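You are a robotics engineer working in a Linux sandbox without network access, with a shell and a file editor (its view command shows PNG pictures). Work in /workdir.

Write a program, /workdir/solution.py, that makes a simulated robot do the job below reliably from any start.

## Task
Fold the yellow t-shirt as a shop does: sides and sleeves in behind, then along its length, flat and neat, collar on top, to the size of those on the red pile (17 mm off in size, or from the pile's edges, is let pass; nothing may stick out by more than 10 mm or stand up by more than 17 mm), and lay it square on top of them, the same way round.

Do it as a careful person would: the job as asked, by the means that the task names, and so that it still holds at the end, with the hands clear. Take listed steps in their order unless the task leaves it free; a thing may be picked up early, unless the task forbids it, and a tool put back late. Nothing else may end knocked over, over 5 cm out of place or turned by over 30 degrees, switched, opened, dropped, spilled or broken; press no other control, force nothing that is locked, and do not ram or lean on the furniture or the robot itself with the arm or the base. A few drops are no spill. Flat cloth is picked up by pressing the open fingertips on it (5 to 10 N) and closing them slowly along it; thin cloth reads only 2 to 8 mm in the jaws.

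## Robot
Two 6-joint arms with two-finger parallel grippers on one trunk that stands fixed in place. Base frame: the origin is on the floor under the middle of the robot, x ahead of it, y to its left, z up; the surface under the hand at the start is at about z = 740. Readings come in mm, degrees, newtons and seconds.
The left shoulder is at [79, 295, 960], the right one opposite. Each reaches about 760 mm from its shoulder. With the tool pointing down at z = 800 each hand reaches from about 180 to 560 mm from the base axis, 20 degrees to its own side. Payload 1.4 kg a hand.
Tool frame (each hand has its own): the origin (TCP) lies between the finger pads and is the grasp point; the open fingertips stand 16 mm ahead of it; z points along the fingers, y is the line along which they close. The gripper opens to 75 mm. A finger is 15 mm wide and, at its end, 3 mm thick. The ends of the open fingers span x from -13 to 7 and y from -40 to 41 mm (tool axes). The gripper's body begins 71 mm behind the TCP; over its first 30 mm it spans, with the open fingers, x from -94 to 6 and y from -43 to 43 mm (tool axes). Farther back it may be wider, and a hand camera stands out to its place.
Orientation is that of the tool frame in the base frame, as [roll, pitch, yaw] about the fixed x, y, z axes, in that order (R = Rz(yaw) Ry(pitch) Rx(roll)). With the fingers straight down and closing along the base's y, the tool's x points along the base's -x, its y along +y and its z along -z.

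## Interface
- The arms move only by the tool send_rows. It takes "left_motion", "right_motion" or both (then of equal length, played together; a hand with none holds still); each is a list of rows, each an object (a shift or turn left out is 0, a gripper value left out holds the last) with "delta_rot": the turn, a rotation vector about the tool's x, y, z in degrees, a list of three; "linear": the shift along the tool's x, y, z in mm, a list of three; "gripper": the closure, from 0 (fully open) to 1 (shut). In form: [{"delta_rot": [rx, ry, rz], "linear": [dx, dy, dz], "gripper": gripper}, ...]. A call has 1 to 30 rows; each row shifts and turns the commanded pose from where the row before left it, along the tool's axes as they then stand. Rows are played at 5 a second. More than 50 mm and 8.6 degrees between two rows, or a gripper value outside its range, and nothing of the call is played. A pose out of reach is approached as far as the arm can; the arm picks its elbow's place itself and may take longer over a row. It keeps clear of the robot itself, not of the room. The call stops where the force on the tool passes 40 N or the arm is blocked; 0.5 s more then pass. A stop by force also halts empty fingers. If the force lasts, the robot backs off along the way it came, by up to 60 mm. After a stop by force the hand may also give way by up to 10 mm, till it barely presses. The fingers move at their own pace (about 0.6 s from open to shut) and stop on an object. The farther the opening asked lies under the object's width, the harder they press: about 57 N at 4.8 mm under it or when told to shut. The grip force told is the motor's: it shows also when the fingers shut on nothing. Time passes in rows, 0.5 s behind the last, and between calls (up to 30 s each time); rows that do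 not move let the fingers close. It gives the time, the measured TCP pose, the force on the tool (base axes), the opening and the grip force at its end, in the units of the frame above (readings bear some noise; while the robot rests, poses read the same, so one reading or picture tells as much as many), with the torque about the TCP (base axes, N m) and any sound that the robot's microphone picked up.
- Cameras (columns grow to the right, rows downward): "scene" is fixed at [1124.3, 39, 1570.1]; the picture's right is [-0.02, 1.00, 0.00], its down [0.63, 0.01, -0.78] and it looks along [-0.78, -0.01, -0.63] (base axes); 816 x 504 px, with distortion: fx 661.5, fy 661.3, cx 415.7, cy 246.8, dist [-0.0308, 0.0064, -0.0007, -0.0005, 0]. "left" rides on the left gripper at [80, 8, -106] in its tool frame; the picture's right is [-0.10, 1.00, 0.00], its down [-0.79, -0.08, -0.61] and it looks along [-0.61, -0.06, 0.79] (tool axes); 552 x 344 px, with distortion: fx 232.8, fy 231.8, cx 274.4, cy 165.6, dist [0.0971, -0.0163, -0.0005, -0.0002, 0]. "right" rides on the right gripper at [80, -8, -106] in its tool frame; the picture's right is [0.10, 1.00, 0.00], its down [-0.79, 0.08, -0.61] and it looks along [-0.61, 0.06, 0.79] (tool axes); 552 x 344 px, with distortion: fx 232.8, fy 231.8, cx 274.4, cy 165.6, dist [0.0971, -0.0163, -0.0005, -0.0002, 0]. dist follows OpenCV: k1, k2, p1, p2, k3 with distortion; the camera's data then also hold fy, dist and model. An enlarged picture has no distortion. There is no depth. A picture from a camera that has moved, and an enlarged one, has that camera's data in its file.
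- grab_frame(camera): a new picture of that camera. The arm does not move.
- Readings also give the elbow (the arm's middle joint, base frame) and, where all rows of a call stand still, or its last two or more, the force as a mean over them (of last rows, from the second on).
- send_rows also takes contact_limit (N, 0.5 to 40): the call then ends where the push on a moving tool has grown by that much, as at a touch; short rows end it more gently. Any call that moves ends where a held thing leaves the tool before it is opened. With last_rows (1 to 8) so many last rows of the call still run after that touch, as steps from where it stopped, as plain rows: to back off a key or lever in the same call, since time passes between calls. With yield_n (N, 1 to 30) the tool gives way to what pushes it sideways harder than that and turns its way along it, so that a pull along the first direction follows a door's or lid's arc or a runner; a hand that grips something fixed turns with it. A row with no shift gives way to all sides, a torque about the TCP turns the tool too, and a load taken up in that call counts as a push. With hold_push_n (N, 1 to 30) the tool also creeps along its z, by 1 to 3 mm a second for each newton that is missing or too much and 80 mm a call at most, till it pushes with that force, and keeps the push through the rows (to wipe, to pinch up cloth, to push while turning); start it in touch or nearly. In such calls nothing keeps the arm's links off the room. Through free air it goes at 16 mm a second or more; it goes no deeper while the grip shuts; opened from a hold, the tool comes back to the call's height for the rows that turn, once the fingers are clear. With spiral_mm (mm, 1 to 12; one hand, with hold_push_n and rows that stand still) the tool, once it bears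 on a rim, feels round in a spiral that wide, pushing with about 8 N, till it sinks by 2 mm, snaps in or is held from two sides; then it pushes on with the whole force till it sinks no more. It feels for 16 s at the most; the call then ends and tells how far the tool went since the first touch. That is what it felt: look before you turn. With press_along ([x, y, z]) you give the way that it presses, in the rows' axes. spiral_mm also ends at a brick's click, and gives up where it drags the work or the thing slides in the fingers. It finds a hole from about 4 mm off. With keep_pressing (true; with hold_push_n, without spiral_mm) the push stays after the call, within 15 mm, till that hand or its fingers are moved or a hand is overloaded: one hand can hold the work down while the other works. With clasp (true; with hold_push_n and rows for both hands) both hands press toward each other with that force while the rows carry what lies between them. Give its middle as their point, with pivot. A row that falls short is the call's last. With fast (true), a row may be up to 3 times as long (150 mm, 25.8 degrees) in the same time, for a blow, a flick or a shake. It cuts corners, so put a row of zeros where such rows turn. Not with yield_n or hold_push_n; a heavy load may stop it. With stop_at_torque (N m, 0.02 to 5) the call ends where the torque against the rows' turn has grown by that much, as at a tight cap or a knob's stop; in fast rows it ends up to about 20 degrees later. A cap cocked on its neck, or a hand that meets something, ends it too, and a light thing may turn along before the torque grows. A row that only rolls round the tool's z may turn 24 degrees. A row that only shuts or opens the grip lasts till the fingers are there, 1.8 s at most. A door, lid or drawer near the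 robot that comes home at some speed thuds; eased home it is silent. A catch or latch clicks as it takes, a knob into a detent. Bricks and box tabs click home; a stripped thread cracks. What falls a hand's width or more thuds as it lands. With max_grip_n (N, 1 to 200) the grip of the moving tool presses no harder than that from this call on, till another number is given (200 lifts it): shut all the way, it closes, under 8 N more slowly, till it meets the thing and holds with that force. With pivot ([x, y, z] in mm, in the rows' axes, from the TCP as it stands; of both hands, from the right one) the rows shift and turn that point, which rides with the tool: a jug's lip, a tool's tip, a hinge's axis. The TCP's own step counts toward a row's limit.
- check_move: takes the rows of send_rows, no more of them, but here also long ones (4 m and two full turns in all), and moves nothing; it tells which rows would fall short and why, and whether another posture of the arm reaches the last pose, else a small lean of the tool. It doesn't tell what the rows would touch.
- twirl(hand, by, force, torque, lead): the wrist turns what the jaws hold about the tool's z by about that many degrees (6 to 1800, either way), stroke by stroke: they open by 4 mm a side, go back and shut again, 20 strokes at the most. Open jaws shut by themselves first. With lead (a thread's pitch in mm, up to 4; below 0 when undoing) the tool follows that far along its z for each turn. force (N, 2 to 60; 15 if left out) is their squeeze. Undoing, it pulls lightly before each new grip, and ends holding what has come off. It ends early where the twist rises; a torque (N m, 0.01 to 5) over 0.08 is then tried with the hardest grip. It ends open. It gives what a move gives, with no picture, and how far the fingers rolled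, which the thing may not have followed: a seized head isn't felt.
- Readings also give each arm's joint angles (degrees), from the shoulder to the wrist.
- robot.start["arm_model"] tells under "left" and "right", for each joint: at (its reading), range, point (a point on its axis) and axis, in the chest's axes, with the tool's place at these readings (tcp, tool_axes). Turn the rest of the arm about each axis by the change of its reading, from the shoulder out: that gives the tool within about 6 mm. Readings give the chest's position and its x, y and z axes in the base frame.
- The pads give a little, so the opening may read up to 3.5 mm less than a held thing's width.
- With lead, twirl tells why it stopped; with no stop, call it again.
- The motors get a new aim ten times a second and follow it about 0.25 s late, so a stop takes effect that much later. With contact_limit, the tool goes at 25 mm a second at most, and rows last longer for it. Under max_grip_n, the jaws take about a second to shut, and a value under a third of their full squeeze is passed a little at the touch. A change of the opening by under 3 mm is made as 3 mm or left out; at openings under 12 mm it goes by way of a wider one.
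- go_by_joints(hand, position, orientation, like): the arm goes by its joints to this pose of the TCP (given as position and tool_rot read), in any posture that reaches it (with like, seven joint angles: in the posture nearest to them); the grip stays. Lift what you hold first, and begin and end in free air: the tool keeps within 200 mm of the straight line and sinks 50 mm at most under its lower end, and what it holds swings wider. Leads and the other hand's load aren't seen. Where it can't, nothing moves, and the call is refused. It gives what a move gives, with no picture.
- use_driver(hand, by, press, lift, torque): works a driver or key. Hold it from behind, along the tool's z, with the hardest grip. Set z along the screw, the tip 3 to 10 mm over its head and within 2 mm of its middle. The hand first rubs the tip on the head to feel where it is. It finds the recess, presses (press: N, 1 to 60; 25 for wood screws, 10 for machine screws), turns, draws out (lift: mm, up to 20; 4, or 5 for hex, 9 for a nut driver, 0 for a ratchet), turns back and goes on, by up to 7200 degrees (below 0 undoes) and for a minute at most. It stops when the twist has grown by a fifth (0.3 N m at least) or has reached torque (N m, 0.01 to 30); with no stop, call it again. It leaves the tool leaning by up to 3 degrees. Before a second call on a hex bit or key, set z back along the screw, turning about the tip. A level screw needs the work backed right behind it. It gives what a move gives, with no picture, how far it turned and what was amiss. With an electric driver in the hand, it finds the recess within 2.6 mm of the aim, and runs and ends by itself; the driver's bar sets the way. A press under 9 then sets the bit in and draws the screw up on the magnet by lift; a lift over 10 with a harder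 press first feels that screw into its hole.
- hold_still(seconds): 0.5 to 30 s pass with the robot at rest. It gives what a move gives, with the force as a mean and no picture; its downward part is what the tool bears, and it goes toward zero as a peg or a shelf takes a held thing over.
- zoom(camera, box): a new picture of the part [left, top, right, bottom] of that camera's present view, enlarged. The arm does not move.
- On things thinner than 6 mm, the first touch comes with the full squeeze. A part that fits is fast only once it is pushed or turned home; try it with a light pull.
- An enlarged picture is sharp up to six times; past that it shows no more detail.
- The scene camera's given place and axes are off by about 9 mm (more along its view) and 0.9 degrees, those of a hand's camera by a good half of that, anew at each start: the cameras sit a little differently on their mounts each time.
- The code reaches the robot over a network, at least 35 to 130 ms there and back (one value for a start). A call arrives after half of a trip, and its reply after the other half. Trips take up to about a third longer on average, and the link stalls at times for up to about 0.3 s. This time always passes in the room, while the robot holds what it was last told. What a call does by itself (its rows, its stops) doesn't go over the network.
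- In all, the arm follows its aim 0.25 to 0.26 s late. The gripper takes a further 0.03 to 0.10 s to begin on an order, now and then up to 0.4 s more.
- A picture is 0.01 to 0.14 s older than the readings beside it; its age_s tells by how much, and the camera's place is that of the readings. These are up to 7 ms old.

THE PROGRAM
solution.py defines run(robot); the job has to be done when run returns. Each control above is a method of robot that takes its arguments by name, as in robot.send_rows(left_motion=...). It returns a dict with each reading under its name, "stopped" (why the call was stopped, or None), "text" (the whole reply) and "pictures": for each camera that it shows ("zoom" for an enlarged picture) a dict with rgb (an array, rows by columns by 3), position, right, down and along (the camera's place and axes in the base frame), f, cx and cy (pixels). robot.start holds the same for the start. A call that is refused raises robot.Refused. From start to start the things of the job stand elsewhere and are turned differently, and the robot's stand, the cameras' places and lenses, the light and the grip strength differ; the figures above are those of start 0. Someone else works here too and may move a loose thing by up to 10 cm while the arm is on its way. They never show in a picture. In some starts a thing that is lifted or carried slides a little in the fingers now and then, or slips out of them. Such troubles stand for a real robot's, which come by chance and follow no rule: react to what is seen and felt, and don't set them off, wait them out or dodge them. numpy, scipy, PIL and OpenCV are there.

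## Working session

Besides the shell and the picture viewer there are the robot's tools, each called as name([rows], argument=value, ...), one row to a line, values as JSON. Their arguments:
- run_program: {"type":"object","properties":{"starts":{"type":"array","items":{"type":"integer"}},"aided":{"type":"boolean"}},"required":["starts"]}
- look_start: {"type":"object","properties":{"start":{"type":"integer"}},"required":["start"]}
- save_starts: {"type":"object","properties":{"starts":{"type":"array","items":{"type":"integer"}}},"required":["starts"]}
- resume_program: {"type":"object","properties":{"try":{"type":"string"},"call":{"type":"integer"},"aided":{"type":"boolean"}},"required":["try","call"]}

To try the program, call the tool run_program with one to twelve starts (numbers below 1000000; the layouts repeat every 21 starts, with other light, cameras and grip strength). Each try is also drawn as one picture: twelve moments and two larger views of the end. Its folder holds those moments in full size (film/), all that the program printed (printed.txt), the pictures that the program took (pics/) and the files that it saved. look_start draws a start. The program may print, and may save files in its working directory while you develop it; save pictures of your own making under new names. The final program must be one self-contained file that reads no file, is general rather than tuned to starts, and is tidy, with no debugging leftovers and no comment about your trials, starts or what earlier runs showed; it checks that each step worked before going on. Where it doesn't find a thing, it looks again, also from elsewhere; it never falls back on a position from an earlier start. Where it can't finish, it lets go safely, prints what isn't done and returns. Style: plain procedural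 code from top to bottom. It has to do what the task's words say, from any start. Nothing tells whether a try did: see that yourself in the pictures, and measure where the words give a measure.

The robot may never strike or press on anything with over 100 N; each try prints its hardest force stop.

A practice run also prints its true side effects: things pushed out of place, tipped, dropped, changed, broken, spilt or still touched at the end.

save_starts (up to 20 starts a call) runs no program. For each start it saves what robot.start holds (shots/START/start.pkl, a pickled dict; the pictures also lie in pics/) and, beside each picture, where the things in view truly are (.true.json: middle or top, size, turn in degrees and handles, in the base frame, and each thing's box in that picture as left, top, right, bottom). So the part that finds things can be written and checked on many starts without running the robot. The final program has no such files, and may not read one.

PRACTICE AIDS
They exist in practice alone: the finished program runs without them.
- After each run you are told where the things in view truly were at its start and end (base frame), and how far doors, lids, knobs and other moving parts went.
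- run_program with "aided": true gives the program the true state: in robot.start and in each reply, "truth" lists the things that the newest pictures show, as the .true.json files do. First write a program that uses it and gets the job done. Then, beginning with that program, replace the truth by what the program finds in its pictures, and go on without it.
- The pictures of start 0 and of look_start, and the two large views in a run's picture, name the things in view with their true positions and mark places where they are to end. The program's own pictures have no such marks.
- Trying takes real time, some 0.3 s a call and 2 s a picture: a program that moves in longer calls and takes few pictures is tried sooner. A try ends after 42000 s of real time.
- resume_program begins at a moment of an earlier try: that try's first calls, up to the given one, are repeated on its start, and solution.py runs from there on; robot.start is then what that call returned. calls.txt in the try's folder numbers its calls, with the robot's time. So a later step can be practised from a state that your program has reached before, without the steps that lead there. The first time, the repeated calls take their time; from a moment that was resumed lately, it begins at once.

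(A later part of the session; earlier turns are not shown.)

run_program(starts=[0,2,4,5,6,7,8,9,10,12,16,20], aided=true)

```text
start 0: the program ran to its end; ended at 397 s after 252 calls; force stops 0; side effects: none; picture: runs/016_start0/film.png
truly, at the start (base frame, mm): yellow t-shirt middle [426.0, 78.0, 773.0], its own corners (two of the hem, then the upper outer ends) [[365.0, 58.0, 741.0], [403.0, 64.0, 741.0], [486.0, 2.0, 741.0], [349.0, 131.0, 741.0]], the middle of its top edge [521.0, 102.0, 741.0], 22% lying open; folded red t-shirt middle [627.0, -184.0, 771.0], turned -46.0 degrees; folded red t-shirt middle [625.0, -184.0, 750.0], turned -48.0 degrees
truly, at the end (base frame, mm): yellow t-shirt middle [560.0, 202.0, 748.0], its own corners (two of the hem, then the upper outer ends) [[451.0, 159.0, 745.0], [476.0, 433.0, 747.0], [698.0, 339.0, 741.0], [533.0, 59.0, 748.0]], the middle of its top edge [662.0, 136.0, 750.0], 70% lying open

start 2: the program ran to its end; ended at 431 s after 268 calls; force stops 0; side effects: none; picture: runs/016_start2/film.png
truly, at the start (base frame, mm): yellow t-shirt middle [394.0, 143.0, 772.0], its own corners (two of the hem, then the upper outer ends) [[329.0, 145.0, 741.0], [366.0, 137.0, 741.0], [422.0, 50.0, 741.0], [341.0, 220.0, 741.0]], the middle of its top edge [491.0, 130.0, 741.0], 22% lying open; folded red t-shirt middle [426.0, -261.0, 771.0], turned -92.0 degrees; folded red t-shirt middle [425.0, -260.0, 750.0], turned -95.0 degrees
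truly, at the end (base frame, mm): yellow t-shirt middle [549.0, 113.0, 746.0], its own corners (two of the hem, then the upper outer ends) [[729.0, -80.0, 762.0], [784.0, 216.0, 754.0], [524.0, 300.0, 741.0], [493.0, 4.0, 741.0]], the middle of its top edge [353.0, 144.0, 742.0], 86% lying open; folded red t-shirt middle [426.0, -261.0, 771.0], turned -92.0 degrees

start 4: the program ran to its end; ended at 398 s after 245 calls; force stops 0; side effects: none; picture: runs/016_start4/film.png
truly, at the start (base frame, mm): yellow t-shirt middle [561.0, 57.0, 773.0], its own corners (two of the hem, then the upper outer ends) [[498.0, 71.0, 741.0], [533.0, 56.0, 741.0], [573.0, -39.0, 741.0], [522.0, 142.0, 741.0]], the middle of its top edge [654.0, 28.0, 741.0], 22% lying open; folded red t-shirt middle [441.0, -298.0, 771.0], turned -76.0 degrees; folded red t-shirt middle [439.0, -289.0, 750.0], turned -79.0 degrees
truly, at the end (base frame, mm): yellow t-shirt middle [482.0, 118.0, 745.0], its own corners (two of the hem, then the upper outer ends) [[744.0, 146.0, 742.0], [618.0, -118.0, 749.0], [327.0, -32.0, 745.0], [467.0, 332.0, 741.0]], the middle of its top edge [309.0, 211.0, 742.0], 92% lying open; folded red t-shirt middle [441.0, -298.0, 771.0], turned -76.0 degrees

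start 5: the program ran to its end; ended at 382 s after 240 calls; force stops 0; side effects: none; picture: runs/016_start5/film.png
truly, at the start (base frame, mm): yellow t-shirt middle [461.0, -253.0, 773.0], its own corners (two of the hem, then the upper outer ends) [[401.0, -230.0, 741.0], [434.0, -250.0, 741.0], [460.0, -349.0, 741.0], [434.0, -163.0, 741.0]], the middle of its top edge [550.0, -294.0, 741.0], 22% lying open; folded red t-shirt middle [522.0, -508.0, 771.0], turned -80.0 degrees; folded red t-shirt middle [522.0, -499.0, 750.0], turned -82.0 degrees
truly, at the end (base frame, mm): yellow t-shirt middle [441.0, 153.0, 744.0], its own corners (two of the hem, then the upper outer ends) [[690.0, 234.0, 753.0], [606.0, -64.0, 747.0], [255.0, -39.0, 742.0], [453.0, 391.0, 757.0]], the middle of its top edge [270.0, 224.0, 742.0], 93% lying open

start 6: the program ran to its end; ended at 389 s after 253 calls; force stops 0; side effects: none; picture: runs/016_start6/film.png
truly, at the start (base frame, mm): yellow t-shirt middle [535.0, 56.0, 772.0], its own corners (two of the hem, then the upper outer ends) [[471.0, 50.0, 741.0], [508.0, 47.0, 741.0], [577.0, -31.0, 741.0], [470.0, 125.0, 741.0]], the middle of its top edge [632.0, 59.0, 741.0], 22% lying open; folded red t-shirt middle [405.0, -262.0, 771.0], turned -87.0 degrees; folded red t-shirt middle [405.0, -258.0, 750.0], turned -90.0 degrees
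truly, at the end (base frame, mm): yellow t-shirt middle [389.0, -265.0, 789.0], its own corners (two of the hem, then the upper outer ends) [[393.0, -156.0, 742.0], [407.0, -354.0, 780.0], [385.0, -342.0, 797.0], [476.0, -190.0, 791.0]], the middle of its top edge [528.0, -292.0, 771.0], 39% lying open; folded red t-shirt middle [405.0, -262.0, 771.0], turned -87.0 degrees

start 7: the program ran to its end; ended at 422 s after 272 calls; force stops 0; side effects: none; picture: runs/016_start7/film.png
truly, at the start (base frame, mm): yellow t-shirt middle [507.0, 12.0, 772.0], its own corners (two of the hem, then the upper outer ends) [[443.0, 13.0, 741.0], [481.0, 5.0, 741.0], [538.0, -80.0, 741.0], [453.0, 88.0, 741.0]], the middle of its top edge [605.0, 1.0, 741.0], 22% lying open; folded red t-shirt middle [459.0, -360.0, 771.0], turned -92.0 degrees; folded red t-shirt middle [457.0, -359.0, 750.0], turned -94.0 degrees
truly, at the end (base frame, mm): yellow t-shirt middle [600.0, 115.0, 747.0], its own corners (two of the hem, then the upper outer ends) [[693.0, 359.0, 743.0], [464.0, 250.0, 742.0], [562.0, -82.0, 742.0], [472.0, 175.0, 752.0]], the middle of its top edge [591.0, -51.0, 764.0], 55% lying open; folded red t-shirt middle [459.0, -360.0, 771.0], turned -92.0 degrees; folded red t-shirt middle [457.0, -359.0, 750.0], turned -94.0 degrees

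start 8: the program ran to its end; ended at 396 s after 243 calls; force stops 0; side effects: none; picture: runs/016_start8/film.png
truly, at the start (base frame, mm): yellow t-shirt middle [484.0, 98.0, 772.0], its own corners (two of the hem, then the upper outer ends) [[419.0, 100.0, 741.0], [456.0, 92.0, 741.0], [513.0, 5.0, 741.0], [430.0, 174.0, 741.0]], the middle of its top edge [581.0, 86.0, 741.0], 22% lying open; folded red t-shirt middle [506.0, -257.0, 771.0], turned -71.0 degrees; folded red t-shirt middle [504.0, -252.0, 750.0], turned -73.0 degrees
truly, at the end (base frame, mm): yellow t-shirt middle [537.0, 127.0, 746.0], its own corners (two of the hem, then the upper outer ends) [[715.0, -74.0, 752.0], [783.0, 225.0, 751.0], [476.0, 331.0, 741.0], [440.0, -29.0, 741.0]], the middle of its top edge [344.0, 166.0, 742.0], 88% lying open

start 9: the program ran to its end; ended at 443 s after 282 calls; force stops 0; side effects: none; picture: runs/016_start9/film.png
truly, at the start (base frame, mm): yellow t-shirt middle [505.0, -5.0, 773.0], its own corners (two of the hem, then the upper outer ends) [[447.0, 22.0, 741.0], [478.0, 0.0, 741.0], [496.0, -101.0, 741.0], [486.0, 86.0, 741.0]], the middle of its top edge [590.0, -54.0, 741.0], 22% lying open; folded red t-shirt middle [436.0, -361.0, 771.0], turned -67.0 degrees; folded red t-shirt middle [433.0, -359.0, 750.0], turned -69.0 degrees
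truly, at the end (base frame, mm): yellow t-shirt middle [477.0, 128.0, 754.0], its own corners (two of the hem, then the upper outer ends) [[464.0, 6.0, 742.0], [509.0, -86.0, 754.0], [494.0, 105.0, 742.0], [533.0, 262.0, 741.0]], the middle of its top edge [390.0, 278.0, 742.0], 44% lying open; folded red t-shirt middle [436.0, -361.0, 771.0], turned -67.0 degrees; folded red t-shirt middle [433.0, -359.0, 750.0], turned -69.0 degrees

start 10: the program ran to its end; ended at 455 s after 298 calls; force stops 0; side effects: none; picture: runs/016_start10/film.png
truly, at the start (base frame, mm): yellow t-shirt middle [513.0, -39.0, 772.0], its own corners (two of the hem, then the upper outer ends) [[456.0, -8.0, 741.0], [486.0, -32.0, 741.0], [498.0, -134.0, 741.0], [499.0, 54.0, 741.0]], the middle of its top edge [594.0, -93.0, 741.0], 22% lying open; folded red t-shirt middle [399.0, -309.0, 771.0], turned -76.0 degrees; folded red t-shirt middle [397.0, -300.0, 750.0], turned -78.0 degrees
truly, at the end (base frame, mm): yellow t-shirt middle [595.0, -24.0, 756.0], its own corners (two of the hem, then the upper outer ends) [[656.0, 80.0, 745.0], [671.0, -31.0, 743.0], [616.0, -67.0, 759.0], [643.0, -7.0, 745.0]], the middle of its top edge [715.0, -13.0, 742.0], 28% lying open; folded red t-shirt middle [399.0, -309.0, 771.0], turned -76.0 degrees; folded red t-shirt middle [397.0, -300.0, 750.0], turned -78.0 degrees

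start 12: the program ran to its end; ended at 408 s after 264 calls; force stops 0; side effects: none; picture: runs/016_start12/film.png
truly, at the start (base frame, mm): yellow t-shirt middle [482.0, -128.0, 772.0], its own corners (two of the hem, then the upper outer ends) [[419.0, -145.0, 741.0], [457.0, -141.0, 741.0], [537.0, -208.0, 741.0], [408.0, -70.0, 741.0]], the middle of its top edge [578.0, -111.0, 741.0], 23% lying open; folded red t-shirt middle [466.0, -403.0, 771.0], turned -81.0 degrees; folded red t-shirt middle [466.0, -394.0, 750.0], turned -84.0 degrees
truly, at the end (base frame, mm): yellow t-shirt middle [626.0, 85.0, 747.0], its own corners (two of the hem, then the upper outer ends) [[676.0, 350.0, 742.0], [522.0, 124.0, 751.0], [666.0, -154.0, 746.0], [446.0, 190.0, 743.0]], the middle of its top edge [554.0, -45.0, 742.0], 57% lying open; folded red t-shirt middle [466.0, -403.0, 771.0], turned -81.0 degrees; folded red t-shirt middle [466.0, -394.0, 750.0], turned -84.0 degrees

start 16: the program ran to its end; ended at 414 s after 274 calls; force stops 0; side effects: none; picture: runs/016_start16/film.png
truly, at the start (base frame, mm): yellow t-shirt middle [333.0, 381.0, 772.0], its own corners (two of the hem, then the upper outer ends) [[305.0, 323.0, 741.0], [327.0, 354.0, 741.0], [429.0, 371.0, 741.0], [241.0, 363.0, 741.0]], the middle of its top edge [382.0, 466.0, 741.0], 22% lying open; folded red t-shirt middle [543.0, 71.0, 771.0], turned -56.0 degrees; folded red t-shirt middle [542.0, 69.0, 750.0], turned -59.0 degrees
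truly, at the end (base frame, mm): yellow t-shirt middle [578.0, 158.0, 759.0], its own corners (two of the hem, then the upper outer ends) [[343.0, 53.0, 742.0], [402.0, 358.0, 742.0], [725.0, 322.0, 747.0], [595.0, -22.0, 741.0]], the middle of its top edge [735.0, 96.0, 742.0], 84% lying open

start 20: the program ran to its end; ended at 431 s after 290 calls; force stops 0; side effects: none; picture: runs/016_start20/film.png
truly, at the start (base frame, mm): yellow t-shirt middle [606.0, -170.0, 773.0], its own corners (two of the hem, then the upper outer ends) [[542.0, -167.0, 741.0], [579.0, -175.0, 741.0], [635.0, -262.0, 741.0], [553.0, -92.0, 741.0]], the middle of its top edge [704.0, -182.0, 741.0], 22% lying open; folded red t-shirt middle [469.0, -533.0, 771.0], turned -81.0 degrees; folded red t-shirt middle [468.0, -524.0, 750.0], turned -84.0 degrees
truly, at the end (base frame, mm): yellow t-shirt middle [522.0, 41.0, 759.0], its own corners (two of the hem, then the upper outer ends) [[454.0, 39.0, 759.0], [475.0, -79.0, 746.0], [565.0, -138.0, 741.0], [488.0, 58.0, 778.0]], the middle of its top edge [591.0, -9.0, 765.0], 27% lying open; folded red t-shirt middle [469.0, -533.0, 771.0], turned -81.0 degrees; folded red t-shirt middle [468.0, -524.0, 750.0], turned -84.0 degrees
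```

```bash
cd /workdir/runs; for s in 0 2 4 5; do echo "=== $s"; grep -v '^  #' 016_start$s/printed.txt | cut -c1-230; done
```

```text
=== 0
namespace(shoulder=115, direct=True)
wall start 02:49:53
PILE [ 627.9 -184.6   45.9] [220.2 178.1] [([627.0, -184.0, 771.0], -46.0), ([625.0, -184.0, 750.0], -48.0)]
LOOK #47 after heap t=3min area 29580 views 5 {'centre': [426.0, 78.0, 773.0], 'top_z': 857.0}
flat? [ 80.1  94.  164.5] fit 0.23 gap 262 cuffs [255.3 122. ]
MOVE line strain 0.3 cost 0.0 [440.  600.   82.5] left [334.3 135.  739.9]->[440.  600.  754.9] jaws [-20.1  54.1] lean [ 0. 15.]
   got left [ 5.1 -3.7  1. ] w4.1 
   laid left [ 1.1 -1.6  2.9] w3.5 
LOOK #59 after line t=14min area 45036 views 5 {'centre': [416.0, 421.0, 758.0], 'top_z': 786.0}
flat? [ 52.5 420.8 184.6] fit 0.29 gap 302 cuffs [142.9 211.1]
MOVE line strain 0.2 cost 0.0 [380. 620.  90.] left [400.4 229.1 741.1]->[380.  620.  754.9] jaws [ 75.9 135.3] lean [10. 15.]
   got left [-2.4  5.1 -0.9] w3.7 
   laid left [-2.2 -2.8  0.8] w3.5 
LOOK #74 after line t=27min area 55152 views 7 {'centre': [406.0, 390.0, 755.0], 'top_z': 781.0}
flat? [ 36.2 372.6 196.5] fit 0.33 gap 272 cuffs [106.3 215.5]
MOVE line strain 0.2 cost 0.0 [380. 620.  90.] left [358.6 248.6 741.1]->[380.  620.  754.9] jaws [28.2 76.3] lean [10. 15.]
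   got left [4.1 2.6 0.3] w3.0 
   laid left [ 1.4 -0.9  1. ] w2.5 
LOOK #86 after line t=36min area 58996 views 5 {'centre': [408.0, 469.0, 756.0], 'top_z': 814.0}
flat? [607.3 667.8  61.5] fit 0.27 gap 212 cuffs [ 24.2 209.9]
MOVE line strain 0.2 cost 0.0 [400. 600.  90.] left [438.  264.7 741.1]->[400.  600.  754.8] jaws [ 90.1 131.8] lean [10. 15.]
   got left [-2.7  5.2 -1.2] w2.1 
   laid left [ 0.7 -3.8  6.3] w2.1 
LOOK #101 after line t=41min area 50228 views 7 {'centre': [418.0, 368.0, 759.0], 'top_z': 799.0}
flat? [728.9 317.1 335.9] fit 0.23 gap 264 cuffs [235.6  51.3]
MOVE line strain 0.2 cost 0.0 [400. 600.  90.] left [437.9 202.2 741. ]->[400.  600.  754.8] jaws [103.3 161. ] lean [10. 15.]
   got left [-1.2  2.9 -0.1] w3.5 
   laid left [-1.7 -3.4  1.3] w3.0 
LOOK #113 after line t=47min area 51536 views 5 {'centre': [413.0, 425.0, 756.0], 'top_z': 791.0}
flat? [ 50.4 343.1 183. ] fit 0.28 gap 298 cuffs [167.1 165. ]
MOVE line strain 0.2 cost 0.0 [420. 600.  90.] left [457.4 211.  741. ]->[420.  600.  754.8] jaws [118.6 174.2] lean [10. 15.]
   got left [-0.8  3.1 -0.9] w2.3 
   laid left [-0.7 -2.   3.7] w2.3 
LOOK #125 after line t=52min area 57844 views 5 {'centre': [426.0, 373.0, 753.0], 'top_z': 776.0}
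flat? [779.3 387.7 353.5] fit 0.31 gap 282 cuffs [199.5 121.9]
MOVE ends strain 0.6 cost 0.5 [620. 280.   0.] left [415.5 609.1 741. ]->[620.  500.3 754.8] jaws [82.  83.5] lean [10. 30.] right [406.8 198.7 743.8]->[620.   59.7 754.8] jaws [103.7  88. ] lean [35. 45.]
   got left [-4.9 -3.4 -0.3] w3.7 right [-6.3  3.4 -0.6] w3.7 
   laid left [ 2.2 -4.4  0.6] w3.7 right [-4.4  6.9  7.2] w3.5 
LOOK #140 after ends t=57min area 65184 views 7 {'centre': [599.0, 258.0, 751.0], 'top_z': 783.0}
flat? [882.3 388.   30.3] fit 0.36 gap 232 cuffs [ -4.1 191.2]
top? [693.6 312.2  11.3] top 0.32 yoke 0.38 gap 39 cover 0.94 hem 0.53 ('neck', array([-179.9, -192.6]))
MOVE line strain 0.2 cost 0.0 [440. -40. 270.] left [459.3 302.9 741. ]->[440.  -40.  754.8] jaws [146.7 107.5] lean [10. 15.]
   got left [ 0.7  0.8 -1.5] w3.9 
   laid left [ 1.5  5.9 -1.1] w3.9 
LOOK #152 after line t=64min area 61276 views 5 {'centre': [436.0, 190.0, 755.0], 'top_z': 791.0}
flat? [440.3 404.5  70.6] fit 0.29 gap 214 cuffs [163.9  86.5]
MOVE ends strain 0.7 cost 0.5 [620. 280.   0.] right [428.6 -26.  741. ]->[620.   50.9 754.8] jaws [88.1 33. ] lean [10. 30.] left [379.1 399.3 741. ]->[620.  509.1 754.8] jaws [113.1 110.8] lean [10. 30.]
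   got right [-0.2  2.2  1.7] w4.6 left [ 1.4 -3.3 -0.7] w2.3 
   laid right [-3.   9.1  5.1] w4.4 left [-1.6 -1.3  1.8] w2.3 
LOOK #164 after ends t=69min area 84856 views 5 {'centre': [564.0, 275.0, 749.0], 'top_z': 773.0}
flat? [225.2 274.8 178. ] fit 0.37 gap 194 cuffs [133.8  71.7]
top? [450.3 158.1 215.1] top 0.60 yoke 0.90 gap 5 cover 1.00 hem 0.52 ('neck', array([-13.5,   4.7]))
FACE up
MOVE shoulders strain 2.6 cost 5.3 [680.  120.  337.5] right [550.   92.  744.3]->[636.7  15.4 754.8] jaws [175.1 119.1] lean [40. 45.] left [424.  268.  739.8]->[723.3 224.6 754.8] jaws [ 35.1 -26.9] lean [ 0. 45.]
   missed right [-0.6 -8.  -4.3] w0.0 left [ 4.7 -0.2 -0.8] w3.5 
time_s: 257.1
left_position: [429.0, 265.3, 756.1]
left_tool_rot: [179.7, 0.8, 125.7]
left_force: [0.2, 0.1, 8.4]
left_ft_torque: [0.04, 0.06, -0.04]
left_gripper_width: 3.5
left_grip_force: 23.6
left_joint angles: [10.0, 42.9, 0.0, 99.2, 37.1, 89.7, -44.3]
left_elbow: [257.0, 265.1, 1153.0]
right_position: [540.0, 85.5, 767.3]
right_tool_rot: [179.5, 42.1, -100.0]
right_force: [-4.4, -2.1, 7.4]
r
LOOK #178 after shoulders missed t=72min area 81692 views 5 {'centre': [558.0, 273.0, 749.0], 'top_z': 773.0}
flat? [218.9 262.7 179.8] fit 0.38 gap 199 cuffs [136.4  71.2]
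top? [449.8 156.3 216.1] top 0.57 yoke 0.84 gap 10 cover 1.00 hem 0.51 ('neck', array([-14.2,  -0.5]))
FACE up
MOVE shoulders strain 2.5 cost 5.3 [680.  120.  337.5] right [548.   94.  744.3]->[635.1  11.6 754.8] jaws [176.1 118.9] lean [40. 45.] left [422.  280.  739.8]->[724.9 228.4 754.8] jaws [36.1 -5.9] lean [ 0. 45.]
   got right [ 4.9 -5.2 -2.4] w0.9 left [ 3.6  1.9 -0.5] w3.2 
   lost right [-2.3  2.7  1.7] w0.5 left [0.4 5.9 2. ] w3.0 
time_s: 281.2
left_position: [714.6, 231.2, 771.9]
left_tool_rot: [134.8, 1.1, 85.2]
left_force: [-5.9, 1.2, 1.7]
left_ft_torque: [-0.05, 0.03, 0.04]
left_gripper_width: 3.0
left_grip_force: 26.1
left_joint angles: [10.7, 68.6, 0.0, 62.2, 4.1, 93.3, -85.1]
left_elbow: [321.0, 251.0, 1057.1]
right_position: [618.0, 19.5, 788.0]
right_tool_rot: [172.8, 49.8, -159.8]
right_force: [-0.4, -0.2, 0.5]
ri
LOOK #197 after shoulders lost t=80min area 44352 views 7 {'centre': [546.0, 285.0, 758.0], 'top_z': 799.0}
flat? [630.7 639.9  76.9] fit 0.25 gap 285 cuffs [146.9 163.9]
MOVE line strain 0.2 cost 0.0 [440. -20. 270.] left [457.4 396.6 741. ]->[440.  -20.  754.8] jaws [75.1  6.1] lean [10. 15.]
   got left [-0.3 -1.1  2.9] w3.2 
   laid left [5.3 3.6 0.3] w3.0 
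LOOK #209 after line t=86min area 37120 views 5 {'centre': [441.0, 149.0, 761.0], 'top_z': 802.0}
flat? [817.1 106.2 350.8] fit 0.30 gap 323 cuffs [197.  182.4]
MOVE line strain 0.2 cost 0.0 [440. -40. 270.] left [440.4 307.1 741. ]->[440.  -40.  754.8] jaws [124.9  92.4] lean [10. 15.]
   got left [ 3.2 -0.5  0.7] w3.7 
   laid left [ 2.5  5.1 -0.7] w3.5 
LOOK #221 after line t=92min area 55468 views 5 {'centre': [443.0, 191.0, 754.0], 'top_z': 788.0}
flat? [475.3 -54.8 261.2] fit 0.30 gap 174 cuffs [227.   82.4]
MOVE ends strain 0.4 cost 0.4 [620. 280.   0.] right [433.  -27.8 741. ]->[620.   57.6 754.8] jaws [93.2 87.9] lean [10. 45.] left [472.7 385.1 741. ]->[620.  502.4 754.8] jaws [52.  53.9] lean [10. 30.]
   got right [-0.7  2.   0.1] w3.7 left [-4.9 -2.5 -1.4] w3.2 
   laid right [0.9 2.8 2.7] w3.7 left [0.2 1.4 1. ] w3.2 
LOOK #236 after ends t=98min area 78692 views 7 {'centre': [568.0, 275.0, 748.0], 'top_z': 778.0}
flat? [230.5 187.9 180.7] fit 0.37 gap 214 cuffs [180.6  21.4]
top? [463.2 151.7 217.3] top 0.53 yoke 0.73 gap 7 cover 0.88 hem 0.53 ('neck', array([-12.9,  10.7]))
FACE up
MOVE shoulders strain 3.3 cost 5.7 [680.  120.  337.5] right [564.   92.  744.3]->[637.1  16.3 754.8] jaws [167.3 108.5] lean [40. 45.] left [436. 264. 741.]->[722.9 223.7 754.8] jaws [ 37.3 -27. ] lean [10. 45.]
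   got right [ 2.9 -4.6 -2.5] w0.9 left [ 5.9  3.4 -0.9] w5.3 
   laid right [1.1 5.  5. ] w0.9 left [0.5 3.5 1.1] w2.8 
LOOK #251 after shoulders t=109min area 104972 views 5 {'centre': [560.0, 202.0, 748.0], 'top_z': 777.0}
Not done: dev time limit
END cpu 48.431290141 min 109.67846137285233
                                                                                                                                                                                                                                      
=== 2
namespace(shoulder=160, direct=True)
wall start 02:50:55
PILE [ 424.2 -259.4  358.3] [219.4 179.3] [([426.0, -261.0, 771.0], -92.0)]
LOOK #44 after heap t=3min area 32276 views 5 {'centre': [394.0, 143.0, 772.0], 'top_z': 857.0}
flat? [133.7 -98.9 230.9] fit 0.22 gap 271 cuffs [166.1 231.9]
MOVE line strain 0.3 cost 0.0 [460.  580.   82.5] left [326.8 231.  739.9]->[460.  580.  754.9] jaws [ 126.7 -175.7] lean [ 0. 15.]
   got left [ 6.3 -3.9  3. ] w4.0 
   laid left [-0.2 -3.9  2.6] w3.2 
LOOK #56 after line t=16min area 54576 views 5 {'centre': [423.0, 389.0, 758.0], 'top_z': 799.0}
flat? [ 66.7 394.9 186.1] fit 0.34 gap 292 cuffs [123.8 201.6]
MOVE line strain 0.2 cost 0.0 [460.  600.   82.5] left [379.3 196.2 741.1]->[460.  600.  754.8] jaws [ 51.7 112.6] lean [10. 15.]
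   got left [0.4 3.1 0.8] w4.7 
   laid left [-2.1 -2.6  1.2] w4.3 
LOOK #68 after line t=22min area 57840 views 5 {'centre': [433.0, 374.0, 755.0], 'top_z': 784.0}
flat? [ 77.8 416.3 185.1] fit 0.36 gap 276 cuffs [128.3 196.8]
MOVE ends strain 1.8 cost 0.8 [660.  160.  352.5] left [472.1 594.3 741. ]->[688.5 376.4 754.8] jaws [66.7 40.5] lean [10. 30.] right [400.1 194.3 743.8]->[631.5 -56.4 754.8] jaws [-174.  -173.8] lean [35. 30.]
   got left [-4.2 -6.2 -1. ] w3.2 right [ 1.2 -1.6 -1.6] w4.7 
   laid left [ 0.7 -4.   1.5] w3.2 right [-1.2  7.1  5.2] w4.3 
LOOK #80 after ends t=28min area 83360 views 5 {'centre': [610.0, 152.0, 750.0], 'top_z': 781.0}
flat? [765.1 -26.1 298.5] fit 0.53 gap 186 cuffs [186.5  27.8]
top? [668.6 381.4  90.3] top 0.32 yoke 0.30 gap 100 cover 0.63 hem 0.73 ('neck', array([-415.2,   44.8]))
MOVE line strain 0.2 cost 0.0 [560. -40. 285.] left [448.5 269.5 741.1]->[560.  -40.  754.8] jaws [155.4 111.6] lean [10. 30.]
   got left [ 3.6 -1.2  0.3] w2.9 
   laid left [-1.9  2.4  0.7] w2.2 
LOOK #95 after line t=34min area 59124 views 7 {'centre': [512.0, 203.0, 753.0], 'top_z': 789.0}
flat? [185.5 336.3 166.3] fit 0.29 gap 258 cuffs [170.4 121.6]
MOVE ends strain 0.7 cost 0.4 [660. 160.   0.] right [556.7 -21.8 743.1]->[660.  -74.4 754.8] jaws [ 147.7 -176.7] lean [28. 30.] left [474.4 409.2 741. ]->[660.  394.4 754.8] jaws [125.2 111.9] lean [10. 30.]
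   got right [-6.2 -2.5 -1.7] w4.0 left [-0.7 -3.4 -0.2] w3.6 
   laid right [-2.2  5.7  3. ] w3.6 left [ 1.1 -2.1  1.3] w3.6 
LOOK #110 after ends t=40min area 83360 views 7 {'centre': [583.0, 160.0, 748.0], 'top_z': 776.0}
flat? [498.3 293.5 135.7] fit 0.38 gap 237 cuffs [-3.3 77. ]
top? [494.5 290.2 135.7] top 0.59 yoke 0.89 gap 9 cover 1.00 hem 0.48 ('neck', array([-16.1,  -4.3]))
FACE up
MOVE shoulders strain 1.1 cost 4.4 [680. 100. 345.] right [434. 140. 743.]->[638.  -56.6 754.8] jaws [135.7 169.8] lean [28. 30.] left [646.  372.  743.8]->[722.  256.6 754.8] jaws [135.7 158. ] lean [35.  48.4]
   got right [-1.2 -4.5 -2.6] w2.9 left [ 1.7 -3.3  0.4] w4.0 
   laid right [-2.7  1.4  2.5] w2.9 left [-1.3  2.5  0.9] w3.6 
LOOK #125 after shoulders t=46min area 111712 views 5 {'centre': [561.0, 129.0, 746.0], 'top_z': 766.0}
flat? [757.3  31.3 334.3] fit 0.68 gap 113 cuffs [-12.7  32.4]
top? [649.1 172.6  21.1] top 0.38 yoke 0.28 gap 66 cover 1.00 hem 0.91 ('neck', array([-86.2, -51. ]))
MOVE hem strain 1.3 cost 1.5 [720.  100.  352.5] left [448. 336. 741.]->[739.3 246.4 754.8] jaws [154.2 175.3] lean [10. 45.] right [322.  80. 741.]->[700.7 -46.4 754.8] jaws [ 154.2 -178.5] lean [10. 45.]
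   got left [0.6 0.1 0. ] w3.2 right [ 1.7 -5.  -0.4] w3.6 
   laid left [0.6 1.6 3.9] w2.9 right [-0.5  2.7  3.1] w3.6 
LOOK #137 after hem t=51min area 132732 views 5 {'centre': [544.0, 133.0, 745.0], 'top_z': 767.0}
flat? [339.  157.5 172.1] fit 0.82 gap 15 cuffs [17.1 16.9]
FACE up
top? [520.9 267.8 107.9] top 0.36 yoke 0.30 gap 70 cover 1.00 hem 0.86 ('neck', array([-56.9, 197.9]))
MOVE line strain 0.5 cost 0.0 [340.  -20.  232.5] left [691.7 245.5 743.8]->[340.  -20.  754.8] jaws [82.6 40.4] lean [35. 15.]
   got left [-5.9 -1.2 -2.6] w2.9 
   laid left [1.8 1.9 4.7] w2.9 
LOOK #151 after line t=56min area 54244 views 5 {'centre': [441.0, 130.0, 755.0], 'top_z': 794.0}
flat? [754.4  -9.6 337.8] fit 0.38 gap 233 cuffs [ 97.2 177.3]
MOVE line strain 0.3 cost 0.0 [460. 540.  90.] left [600.9 192.2 743. ]->[460.  540.  754.8] jaws [22.2 62. ] lean [28. 15.]
   got left [-6.7  1.2 -1.2] w4.0 
   laid left [-2.  -1.3  0.2] w3.2 
LOOK #163 after line t=62min area 49908 views 5 {'centre': [446.0, 301.0, 759.0], 'top_z': 803.0}
flat? [ 99.6 221.6 191.3] fit 0.30 gap 253 cuffs [122.5 213.7]
MOVE ends strain 0.9 cost 0.4 [660.  160.  352.5] left [453.4 529.3 741. ]->[689.  380.5 754.8] jaws [64.  40.8] lean [10. 30.] right [407.6 117.1 742.2]->[631.  -60.5 754.8] jaws [95.  72.2] lean [20. 30.]
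   got left [-1.  -2.8  0.8] w2.9 right [-5.1  3.8 -0.1] w3.6 
   laid left [ 2.6 -4.2  1.5] w2.9 right [2.2 7.6 4.8] w3.2 
LOOK #178 after ends t=68min area 87820 views 7 {'centre': [600.0, 148.0, 747.0], 'top_z': 772.0}
flat? [263.  165.8 176.4] fit 0.38 gap 203 cuffs [ 78.6 119.9]
top? [481.8 259.  147.9] top 0.51 yoke 0.46 gap 20 cover 1.00 hem 0.56 ('neck', array([-10.9,  -9.3]))
MOVE line strain 0.5 cost 0.0 [440.  480.   97.5] left [595.2 -39.8 743.8]->[440.  480.  754.8] jaws [ 51.4 115.4] lean [35. 15.]
   got left [-0.7  5.6 -1.2] w4.0 
   laid left [ 2.9 -2.5  2.4] w4.0 
LOOK #196 after line t=73min area 59640 views 9 {'centre': [487.0, 266.0, 753.0], 'top_z': 780.0}
flat? [445.6  47.  284.1] fit 0.24 gap 175 cuffs [ 40.7 210.6]
MOVE line strain 0.2 cost 0.0 [440. 560.  90.] left [483.2  94.1 741. ]->[440.  560.  754.8] jaws [ 59.3 124.5] lean [10. 15.]
   got left [5.2 3.6 3. ] w2.9 
   laid left [ 0.9 -0.9  3.8] w2.9 
LOOK #208 after line t=79min area 55972 views 5 {'centre': [435.0, 351.0, 755.0], 'top_z': 794.0}
flat? [392.8 106.3 247.1] fit 0.23 gap 171 cuffs [157.   98.8]
MOVE ends strain 1.1 cost 0.5 [660.  160.  352.5] left [437.1 551.9 741. ]->[689.6 385.  754.8] jaws [87.1 41.3] lean [10. 30.] right [415.8 128.6 742.2]->[630.4 -65.  754.8] jaws [106.9  86.1] lean [20. 30.]
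   got left [ 0.6 -1.5  2.2] w4.0 right [-4.9  1.3 -0.1] w2.9 
   laid left [5.4 1.  6.9] w3.6 right [0.1 5.5 6. ] w2.5 
LOOK #223 after ends t=86min area 76772 views 7 {'centre': [616.0, 211.0, 750.0], 'top_z': 783.0}
flat? [801.3 362.6  50.4] fit 0.53 gap 194 cuffs [ 64.6 190.6]
top? [626.8 -18.8 258.2] top 0.34 yoke 0.32 gap 105 cover 0.69 hem 0.74 ('neck', array([-381.4,  -11.9]))
MOVE hem strain 2.0 cost 2.1 [720.  100.  352.5] left [430. 136. 741.]->[739.4 247.3 754.8] jaws [50.  -4.7] lean [10. 45.] right [652.  -46.  744.3]->[700.6 -47.3 754.8] jaws [90.  21.8] lean [40. 45.]
   got left [2.5 3.8 0.8] w2.9 right [-6.1  2.4 -4.7] w2.5 
   laid left [ 1.6 -1.3  1.5] w2.9 right [-1.6  2.2  3.1] w2.5 
LOOK #238 after hem t=91min area 133440 views 7 {'centre': [529.0, 136.0, 746.0], 'top_z': 774.0}
flat? [327.5 177.7 168.4] fit 0.79 gap 15 cuffs [10.7 28.4]
FACE up
top? [327.5 167.3 175.7] top 0.39 yoke 0.79 gap 11 cover 1.00 hem 0.81 ('neck', array([-11.5, -13.6]))
< truncated lines 203-229 >
...fs [151.7  96. ]
MOVE line strain 0.2 cost 0.0 [520.  540.   82.5] left [491.4 150.4 741.7]->[520.  540.  755.5] jaws [ 79. 176.] lean [10. 15.]
   got left [-2.1  2.  -2.1] w3.6 
   laid left [-3.4 -5.3  2.5] w3.5 
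LOOK #68 after line t=22min area 57016 views 5 {'centre': [471.0, 315.0, 754.0], 'top_z': 789.0}
flat? [791.3 149.8 340.8] fit 0.35 gap 256 cuffs [177.8 178. ]
MOVE ends strain 0.9 cost 0.6 [680.  120.  352.5] left [508.3 539.4 742.8]->[709.5 344.2 755.4] jaws [71.4 71.4] lean [20. 45.] right [359.1 144.3 742.8]->[ 650.5 -104.2  755.4] jaws [-156.7 -162.4] lean [20. 30.]
   got left [-6.3 -6.1 -3.6] w3.1 right [-1.8 -3.3 -1.5] w6.4 
   laid left [-0.5 -2.6  5.3] w2.9 right [0.9 8.9 0.8] w3.4 
LOOK #80 after ends t=28min area 83280 views 5 {'centre': [616.0, 125.0, 750.0], 'top_z': 779.0}
flat? [267.6 147.7 172.7] fit 0.33 gap 190 cuffs [152.8  83.8]
top? [498.8   4.5 218.8] top 0.45 yoke 0.64 gap 8 cover 1.00 hem 0.46 ('neck', array([-7.8,  8.2]))
FACE up
MOVE shoulders strain 2.5 cost 6.5 [700.   60.  352.5] right [636.  -66.  744.8]->[681.9 -77.8 755.3] jaws [78.8 18.9] lean [40. 45.] left [460.  136.  741.6]->[718.1 197.8 755.3] jaws [38.8 -8.9] lean [10. 45.]
   got right [-4.   2.2 -4.9] w2.4 left [ 0.   3.2 -2.1] w3.1 
   laid right [-0.8  4.3  5.4] w2.1 left [-3.4 -3.1  0.9] w2.9 
LOOK #98 after shoulders t=36min area 123096 views 7 {'centre': [597.0, 63.0, 746.0], 'top_z': 772.0}
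flat? [802.4 102.    7. ] fit 0.59 gap 42 cuffs [62.6  1.4]
top? [780.4  57.  354.1] top 0.39 yoke 0.85 gap 12 cover 1.00 hem 0.78 ('neck', array([-14. ,  -4.5]))
FACE down
MOVE hem strain 2.9 cost 3.2 [720.   60.  352.5] left [378.  194.  741.5]->[738.7 202.2 755.3] jaws [ 7.  -8.8] lean [10.  48.4] right [418.  -80.  741.5]->[701.3 -82.2 755.3] jaws [-173.   177.7] lean [10. 45.]
   got left [ 1.5 -0.8 -0.4] w2.2 right [ 4.5 -0.  -0.6] w2.5 
   laid left [-3.8  1.2 -2.3] w2.2 right [-3.2  2.3 -2.3] w2.5 
LOOK #112 after hem t=41min area 117232 views 5 {'centre': [534.0, 87.0, 747.0], 'top_z': 773.0}
flat? [334.5 102.2 173.8] fit 0.60 gap 54 cuffs [81.6 33.5]
top? [485.2  -3.5 226.3] top 0.36 yoke 0.31 gap 88 cover 1.00 hem 0.67 ('neck', array([  37.9, -160.5]))
MOVE line strain 0.5 cost 0.0 [400.  -60.  247.5] left [681.  198.  744.8]->[400.  -60.  755.3] jaws [ 86.9 103. ] lean [40. 15.]
   got left [-6.9 -1.8 -4.8] w3.6 
   laid left [2.2 1.5 5.9] w3.5 
LOOK #124 after line t=47min area 48488 views 5 {'centre': [443.0, 108.0, 756.0], 'top_z': 796.0}
flat? [ 577.6 -183.2  288. ] fit 0.20 gap 249 cuffs [197.4  74.7]
MOVE line strain 0.4 cost 0.0 [400.  -60.  247.5] left [592.3 225.9 743.6]->[400.  -60.  755.3] jaws [ 29.7 -30.7] lean [28. 15.]
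   got left [-7.6  1.6 -3.4] w4.2 
   laid left [1.2 1.5 5.9] w2.4 
LOOK #136 after line t=52min area 62004 views 5 {'centre': [502.0, 165.0, 753.0], 'top_z': 785.0}
flat? [240.7 401.8 140.5] fit 0.31 gap 264 cuffs [191.4 106.7]
MOVE ends strain 0.9 cost 0.6 [680.  120.  352.5] right [399.  -59.6 741.5]->[ 649.5 -111.4  755.3] jaws [70.6 50.7] lean [10. 30.] left [525.1 358.6 741.5]->[710.5 351.4 755.3] jaws [67.5 72. ] lean [10. 45.]
   got right [ 1.6  2.1 -0.7] w3.1 left [-5.1 -1.3 -2.5] w3.4 
   laid right [-0.7  7.4  0.1] w2.9 left [-4.5 -4.6  1.6] w3.1 
LOOK #151 after ends t=57min area 111800 views 7 {'centre': [587.0, 129.0, 746.0], 'top_z': 769.0}
flat? [811.4 110.2 355.5] fit 0.61 gap 112 cuffs [-5.4 -8.9]
top? [637.5  -4.7 295. ] top 0.33 yoke 0.29 gap 54 cover 0.97 hem 0.80 ('neck', array([-143.1,   28.6]))
solution.py:1845: RuntimeWarning: invalid value encountered in arccos
  print('MOVE',DEV.last,'strain %.1f'%move.strain,'cost %.1f'%getattr(move,'cost',0),getattr(move,'lay',getattr(move,'goal','')),*[f"{h} {t[0]}->{t[1]} jaws {bearing(T[:,:,1])} lean {np.degrees(np.arccos(-T[:,2,2]))}" for h,(t,T) 
MOVE hem strain 2.6 cost 3.1 [720.   60.  352.5] left [412.  270.  740.3]->[738.2 198.3 755.3] jaws [5.5 4.8] lean [ nan 48.4] right [390.    2.  741.5]->[701.8 -78.3 755.3] jaws [ 175.5 -176.9] lean [10. 45.]
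   got left [ 4.8 -1.   0.9] w7.7 right [ 3.4 -0.9 -1.3] w3.9 
   laid left [-3.3  1.4  4.4] w2.5 right [-1.5  6.8  0.6] w3.8 
LOOK #163 after hem t=63min area 114968 views 5 {'centre': [552.0, 96.0, 747.0], 'top_z': 767.0}
flat? [339.4 151.1 169. ] fit 0.60 gap 70 cuffs [  7.7 107.5]
top? [525.1 245.5 105. ] top 0.36 yoke 0.30 gap 40 cover 1.00 hem 0.75 ('neck', array([-56.4, 181.8]))
MOVE line strain 0.8 cost 0.0 [340. 320. 120.] right [644.9 -43.6 744.8]->[340.  320.  755.3] jaws [ 100.7 -133.3] lean [40.  48.4]
   got right [-6.6  3.2 -4. ] w3.4 
   laid right [ 3.3 -0.4  6.1] w2.9 
LOOK #175 after line t=69min area 48948 views 5 {'centre': [425.0, 138.0, 754.0], 'top_z': 789.0}
flat? [763.2 249.7  10.9] fit 0.25 gap 266 cuffs [220.  111.6]
MOVE line strain 0.3 cost 0.0 [480. 500.  90.] left [529.8  14.8 743.6]->[480.  500.  755.3] jaws [ 7.4 40.2] lean [28. 15.]
   got left [-9.   5.7 -4.2] w2.9 
   laid left [-2.8 -1.1  2.7] w2.0 
LOOK #190 after line t=77min area 58212 views 7 {'centre': [476.0, 257.0, 751.0], 'top_z': 779.0}
flat? [116.4 268.3 191.9] fit 0.32 gap 316 cuffs [ 71.2 240.7]
MOVE ends strain 0.7 cost 0.5 [680. 120.   0.] left [481.2 494.1 741.5]->[680.  355.7 755.3] jaws [81.2 72.6] lean [10. 45.] right [454.5  53.6 742.7]->[ 680.  -115.7  755.3] jaws [85.7 70.6] lean [20. 45.]
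   got left [-2.2 -5.1 -0.8] w3.5 right [-0.7 -0.4 -2.3] w2.9 
   laid left [-2.3  1.4  0.6] w3.2 right [0.7 3.  2.7] w1.8 
LOOK #202 after ends t=84min area 62408 views 5 {'centre': [634.0, 122.0, 751.0], 'top_z': 777.0}
flat? [269.5  82.9 182.7] fit 0.33 gap 244 cuffs [150.2 154.7]
MOVE line strain 0.6 cost 0.0 [500. 460.  90.] left [577.2 -47.4 744.3]->[500.  460.  755.3] jaws [ 56.3 109.3] lean [35. 15.]
   got left [-4.4  8.8 -5. ] w3.4 
   laid left [-2.9  0.9 -0.6] w3.2 
LOOK #217 after line t=90min area 57532 views 7 {'centre': [478.0, 233.0, 755.0], 'top_z': 789.0}
flat? [814.3 199.  342. ] fit 0.29 gap 258 cuffs [215.3  95.2]
MOVE ends strain 0.8 cost 0.5 [680.  120.  352.5] left [504.9 453.1 741.5]->[710.  348.1 755.3] jaws [51.8 58.7] lean [10. 45.] right [451.8  26.2 742.7]->[ 650.  -108.1  755.3] jaws [90.6 51. ] lean [20. 30.]
   got left [-2.8 -3.3 -2.6] w3.9 right [ 1.1  6.  -0.8] w4.3 
   laid left [ 0.7 -2.2  2.8] w3.6 right [ 2.6 10.1  5.7] w4.1 
LOOK #229 after ends t=97min area 110344 views 5 {'centre': [611.0, 134.0, 747.0], 'top_z': 781.0}
flat? [671.5 387.5  69.9] fit 0.42 gap 75 cuffs [83.6 89.8]
top? [484.1 279.2 134.7] top 0.81 yoke 0.91 gap 5 cover 1.00 hem 0.46 ('neck', array([-11.4,  -2.7]))
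FACE down
MOVE shoulders strain 0.5 cost 6.6 [340.  180.  157.5] right [428.  144.  743.6]->[287.5  53.2 755.3] jaws [134.7 166. ] lean [28.  24.8] left [614.  332.  743.6]->[392.5 306.8 755.3] jaws [134.7 152.2] lean [28. 20.]
   got right [ 1.5 -9.1 -3.5] w3.8 left [-10.1  -1.5  -4.5] w2.7 
   laid right [7.1 3.1 3.9] w3.5 left [ 3.2 -0.3  3.9] w2.4 
LOOK #244 after shoulders t=103min area 137060 views 5 {'centre': [482.0, 118.0, 745.0], 'top_z': 770.0}
Not done: dev time limit
END cpu 61.822093462 min 102.69773789644242
                                                                                                                                                                                                                                      
=== 5
namespace(shoulder=160, direct=False)
wall start 02:50:54
PILE [ 521.2 -507.4   10.1] [214.5 180.2] [([522.0, -508.0, 771.0], -80.0), ([522.0, -499.0, 750.0], -82.0)]
LOOK #44 after heap t=3min area 30456 views 5 {'centre': [461.0, -253.0, 773.0], 'top_z': 857.0}
flat? [ 537.  -208.6   34.2] fit 0.18 gap 285 cuffs [115.  129.2]
MOVE line strain 0.6 cost 0.0 [560. 360.  75.] left [ 425.7 -148.7  744.1]->[560.  360.  755.1] jaws [ 88.6 171.1] lean [35. 15.]
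   got left [-3.2 -4.7 -0.7] w3.2 
   laid left [-2.1 -5.   1.5] w2.8 
LOOK #56 after line t=11min area 51408 views 5 {'centre': [490.0, 161.0, 754.0], 'top_z': 789.0}
flat? [130.6 211.1 168.5] fit 0.31 gap 276 cuffs [152.3 172.5]
MOVE line strain 0.2 cost 0.0 [460.  520.   82.5] left [395.7   2.4 741.4]->[460.  520.  755.2] jaws [ 40.8 103.3] lean [10. 15.]
   got left [ 1.6  4.4 -0.5] w5.6 
   laid left [-1.3 -4.9  0.9] w3.6 
LOOK #68 after line t=18min area 48492 views 5 {'centre': [476.0, 309.0, 755.0], 'top_z': 790.0}
flat? [111.9 300.4 190.9] fit 0.31 gap 275 cuffs [131.4 207.6]
MOVE line strain 0.2 cost 0.0 [ 380.  -220.   262.5] left [403.9 216.4 741.5]->[ 380.  -220.   755.3] jaws [ 21.9 -39.9] lean [10. 30.]
   got left [4.  1.9 1.3] w3.2 
   laid left [2.2 5.6 1.5] w2.8 
LOOK #80 after line t=24min area 47324 views 5 {'centre': [415.0, -22.0, 756.0], 'top_z': 785.0}
flat? [ 48.7  85.9 158.9] fit 0.31 gap 311 cuffs [229.  137.4]
MOVE ends strain 0.7 cost 0.3 [660.  40.   0.] right [ 365.  -194.7  741.3]->[ 660.  -180.1  755.1] jaws [67. 61.] lean [10. 30.] left [435.2 209.5 741.3]->[660.  260.1 755.1] jaws [100.2 127.2] lean [10. 30.]
   got right [1.6 2.9 2.8] w3.2 left [-3.  -3.6 -0.4] w2.0 
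   laid right [-3.1  8.3  1.5] w3.2 left [-2.8 -6.5  5.6] w2.0 
LOOK #92 after ends t=31min area 87872 views 5 {'centre': [614.0, -6.0, 748.0], 'top_z': 772.0}
flat? [284.9 -62.4 181.7] fit 0.42 gap 229 cuffs [124.6  53.7]
top? [678.8 242.9  96. ] top 0.28 yoke 0.30 gap 127 cover 0.55 hem 0.61 ('neck', array([-411.5,   64.1]))
MOVE line strain 0.3 cost 0.0 [360.  240.  112.5] right [ 551.6 -187.7  741.3]->[360.  240.  755.1] jaws [44.8 61.1] lean [10. 30.]
   got right [-0.1  1.   0.8] w3.6 
   laid right [-1.3 -4.7 -0.6] w3.2 
LOOK #104 after line t=37min area 46064 views 5 {'centre': [445.0, 15.0, 757.0], 'top_z': 788.0}
flat? [ 102.  -105.2  207.5] fit 0.26 gap 297 cuffs [137.1 205.3]
MOVE ends strain 0.9 cost 0.4 [660.  40.   0.] left [344.3 229.5 740.1]->[660.  265.8 755.1] jaws [84.6 45.9] lean [ 0. 30.] right [ 508.7 -158.7  741.3]->[ 660.  -185.8  755.1] jaws [113.8  74.9] lean [10. 30.]
   got left [ 2.8 -2.4  0.7] w4.4 right [-1.8  2.8  1.7] w2.8 
   laid left [-0.8 -4.8  4.2] w4.0 right [-1.7  3.5  3.8] w2.4 
LOOK #116 after ends t=42min area 116476 views 5 {'centre': [570.0, 42.0, 748.0], 'top_z': 781.0}
flat? [785.   17.3 353.7] fit 0.55 gap 81 cuffs [-12.6  13. ]
top? [634.2 165.7  57.3] top 0.35 yoke 0.34 gap 59 cover 0.99 hem 0.73 ('neck', array([ -75.6, -127.9]))
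MOVE hem strain 1.1 cost 1.4 [700.  20.   0.] left [386.  192.  741.3]->[700.  157.8 755.1] jaws [3.7 8.1] lean [10. 45.] right [356.  -72.  741.3]->[ 700.  -117.8  755.1] jaws [173.7 175.7] lean [10. 45.]
   got left [ 0.5 -1.3  0.2] w2.8 right [-1.8 -2.3  0.2] w2.8 
   laid left [-3.9 -2.3 -0.3] w2.8 right [-5.5  0.4 -1. ] w2.8 
LOOK #128 after hem t=47min area 123448 views 5 {'centre': [505.0, 22.0, 747.0], 'top_z': 772.0}
flat? [300.1  36.4 179.4] fit 0.58 gap 26 cuffs [15.6 71.7]
top? [292.3  42.3 185.6] top 0.39 yoke 0.61 gap 45 cover 0.95 hem 0.66 ('neck', array([-14.5,  12.8]))
MOVE line strain 0.8 cost 0.0 [340. 240. 120.] right [ 671.  -103.5  744.6]->[340.  240.  755.1] jaws [ 100.4 -151. ] lean [40. 30.]
   got right [-7.8  2.  -2.4] w3.2 
   laid right [ 1.7 -2.8  1.5] w2.8 
LOOK #140 after line t=54min area 35868 views 5 {'centre': [448.0, 61.0, 757.0], 'top_z': 794.0}
flat? [ 130.  -104.6  225.9] fit 0.22 gap 334 cuffs [101.2 256.1]
MOVE line strain 0.2 cost 0.0 [360.  240.  112.5] right [523.8 -84.  742.5]->[360.  240.  755.1] jaws [97.  61.1] lean [20. 30.]
   got right [-2.4  2.   2.5] w3.6 
   laid right [-1.6 -3.9  1.5] w3.2 
LOOK #152 after line t=60min area 45960 views 5 {'centre': [441.0, 51.0, 755.0], 'top_z': 787.0}
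flat? [ 171.5 -220.9  212.2] fit 0.34 gap 310 cuffs [217.1 172.7]
MOVE ends strain 0.5 cost 0.3 [660.  40.   0.] left [344.9 231.6 741.3]->[660.  270.5 755.1] jaws [60.6 30.9] lean [10. 30.] right [ 559.4 -142.2  742.5]->[ 660.  -190.5  755.1] jaws [79.2 44.7] lean [20. 30.]
   got left [-5.4 -5.8  0.2] w4.4 right [-4.5  2.2 -0. ] w3.6 
   laid left [-6.2 -3.5 -0.2] w4.4 right [-4.8  2.5  1.8] w3.6 
LOOK #164 after ends t=67min area 73948 views 5 {'centre': [607.0, 57.0, 751.0], 'top_z': 782.0}
flat? [852.6 -99.2 322.1] fit 0.32 gap 222 cuffs [166.5  33.2]
top? [578.7 243.9 119.9] top 0.32 yoke 0.33 gap 41 cover 0.83 hem 0.44 ('neck', array([-8.2, 21.6]))
MOVE line strain 0.2 cost 0.0 [440. 540.  90.] left [438.6  35.6 741.3]->[440.  540.  755.1] jaws [17.9 46.7] lean [10. 15.]
   got left [ 0.7  1.7 -1. ] w2.8 
   laid left [ 0.  -2.   1.2] w2.4 
LOOK #179 after line t=73min area 64812 views 7 {'centre': [457.0, 307.0, 753.0], 'top_z': 779.0}
flat? [115.7 230.6 203.5] fit 0.34 gap 254 cuffs [131.  192.2]
MOVE ends strain 1.2 cost 1.0 [660.  40.   0.] left [433.2 529.9 741.3]->[660.  271.6 755.1] jaws [87.4 46.4] lean [10. 30.] right [545.8 111.6 744.6]->[ 660.  -191.6  755.1] jaws [113.6  74.3] lean [40. 30.]
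   got left [ 0.  -4.2  0.2] w4.0 right [-5.8 -2.8 -2.3] w3.2 
   laid left [-1.6 -6.6  3.3] w4.0 right [-1.4  5.1  3.6] w3.2 
LOOK #191 after ends t=81min area 89728 views 5 {'centre': [590.0, 41.0, 747.0], 'top_z': 774.0}
flat? [260.4  68.7 181.6] fit 0.38 gap 175 cuffs [ 80.8 134.6]
top? [488.  187.2 136.5] top 0.54 yoke 0.69 gap 11 cover 1.00 hem 0.55 ('neck', array([-9.8, 10.3]))
FACE down
MOVE shoulders strain 1.2 cost 5.7 [320.  200.  157.5] right [430.   28.  741.3]->[258.3  51.  755.1] jaws [136.5 166.7] lean [10. 20.] left [646.  254.  744.1]->[381.7 349.  755.1] jaws [116.5 143.2] lean [35.  0.]
   got right [-0.2 -3.6 -0.3] w3.6 left [-3.9 -7.6 -3.5] w3.6 
   laid right [ 4.2 -0.2  4. ] w3.6 left [ 1.7 -4.2  2. ] w3.6 
LOOK #206 after shoulders t=88min area 134804 views 5 {'centre': [436.0, 151.0, 744.0], 'top_z': 777.0}
flat? [237.3 210.4 164.1] fit 0.78 gap 13 cuffs [19.7 12. ]
FACE down
MOVE sleeve strain 0.4 cost 0.0  right [280.  -20.  740.1]->[319.7 -43.9 754.1] jaws [158.9 165.2] lean [0. 0.]
   got right [-1.4  0.1  0.8] w3.2 
   laid right [-2.4  0.9  2.5] w3.2 
LOOK #224 after sleeve t=97min area 128528 views 7 {'centre': [439.0, 146.0, 745.0], 'top_z': 779.0}
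flat? [234.8 205.9 164.7] fit 0.67 gap 24 cuffs [-5.1 18.6]
FACE down
solution.py:1845: RuntimeWarning: invalid value encountered in arccos
  print('MOVE',DEV.last,'strain %.1f'%move.strain,'cost %.1f'%getattr(move,'cost',0),getattr(move,'lay',getattr(move,'goal','')),*[f"{h} {t[0]}->{t[1]} jaws {bearing(T[:,:,1])} lean {np.degrees(np.arccos(-T[:,2,2]))}" for h,(t,T) 
MOVE sleeve strain 0.3 cost 0.0  left [388.  380.  740.1]->[437.3 380.5 754.1] jaws [-179.4  176.5] lean [nan nan]
   got left [-1.3 -0.7  0.7] w4.0 
   laid left [-1.7 -2.9  0. ] w3.6 
LOOK #239 after sleeve t=101min area 134388 views 5 {'centre': [441.0, 153.0, 744.0], 'top_z': 770.0}
Not done: dev time limit
END cpu 47.672017921 min 101.11803719997405
                                                                                                                                                                                                                                      
```

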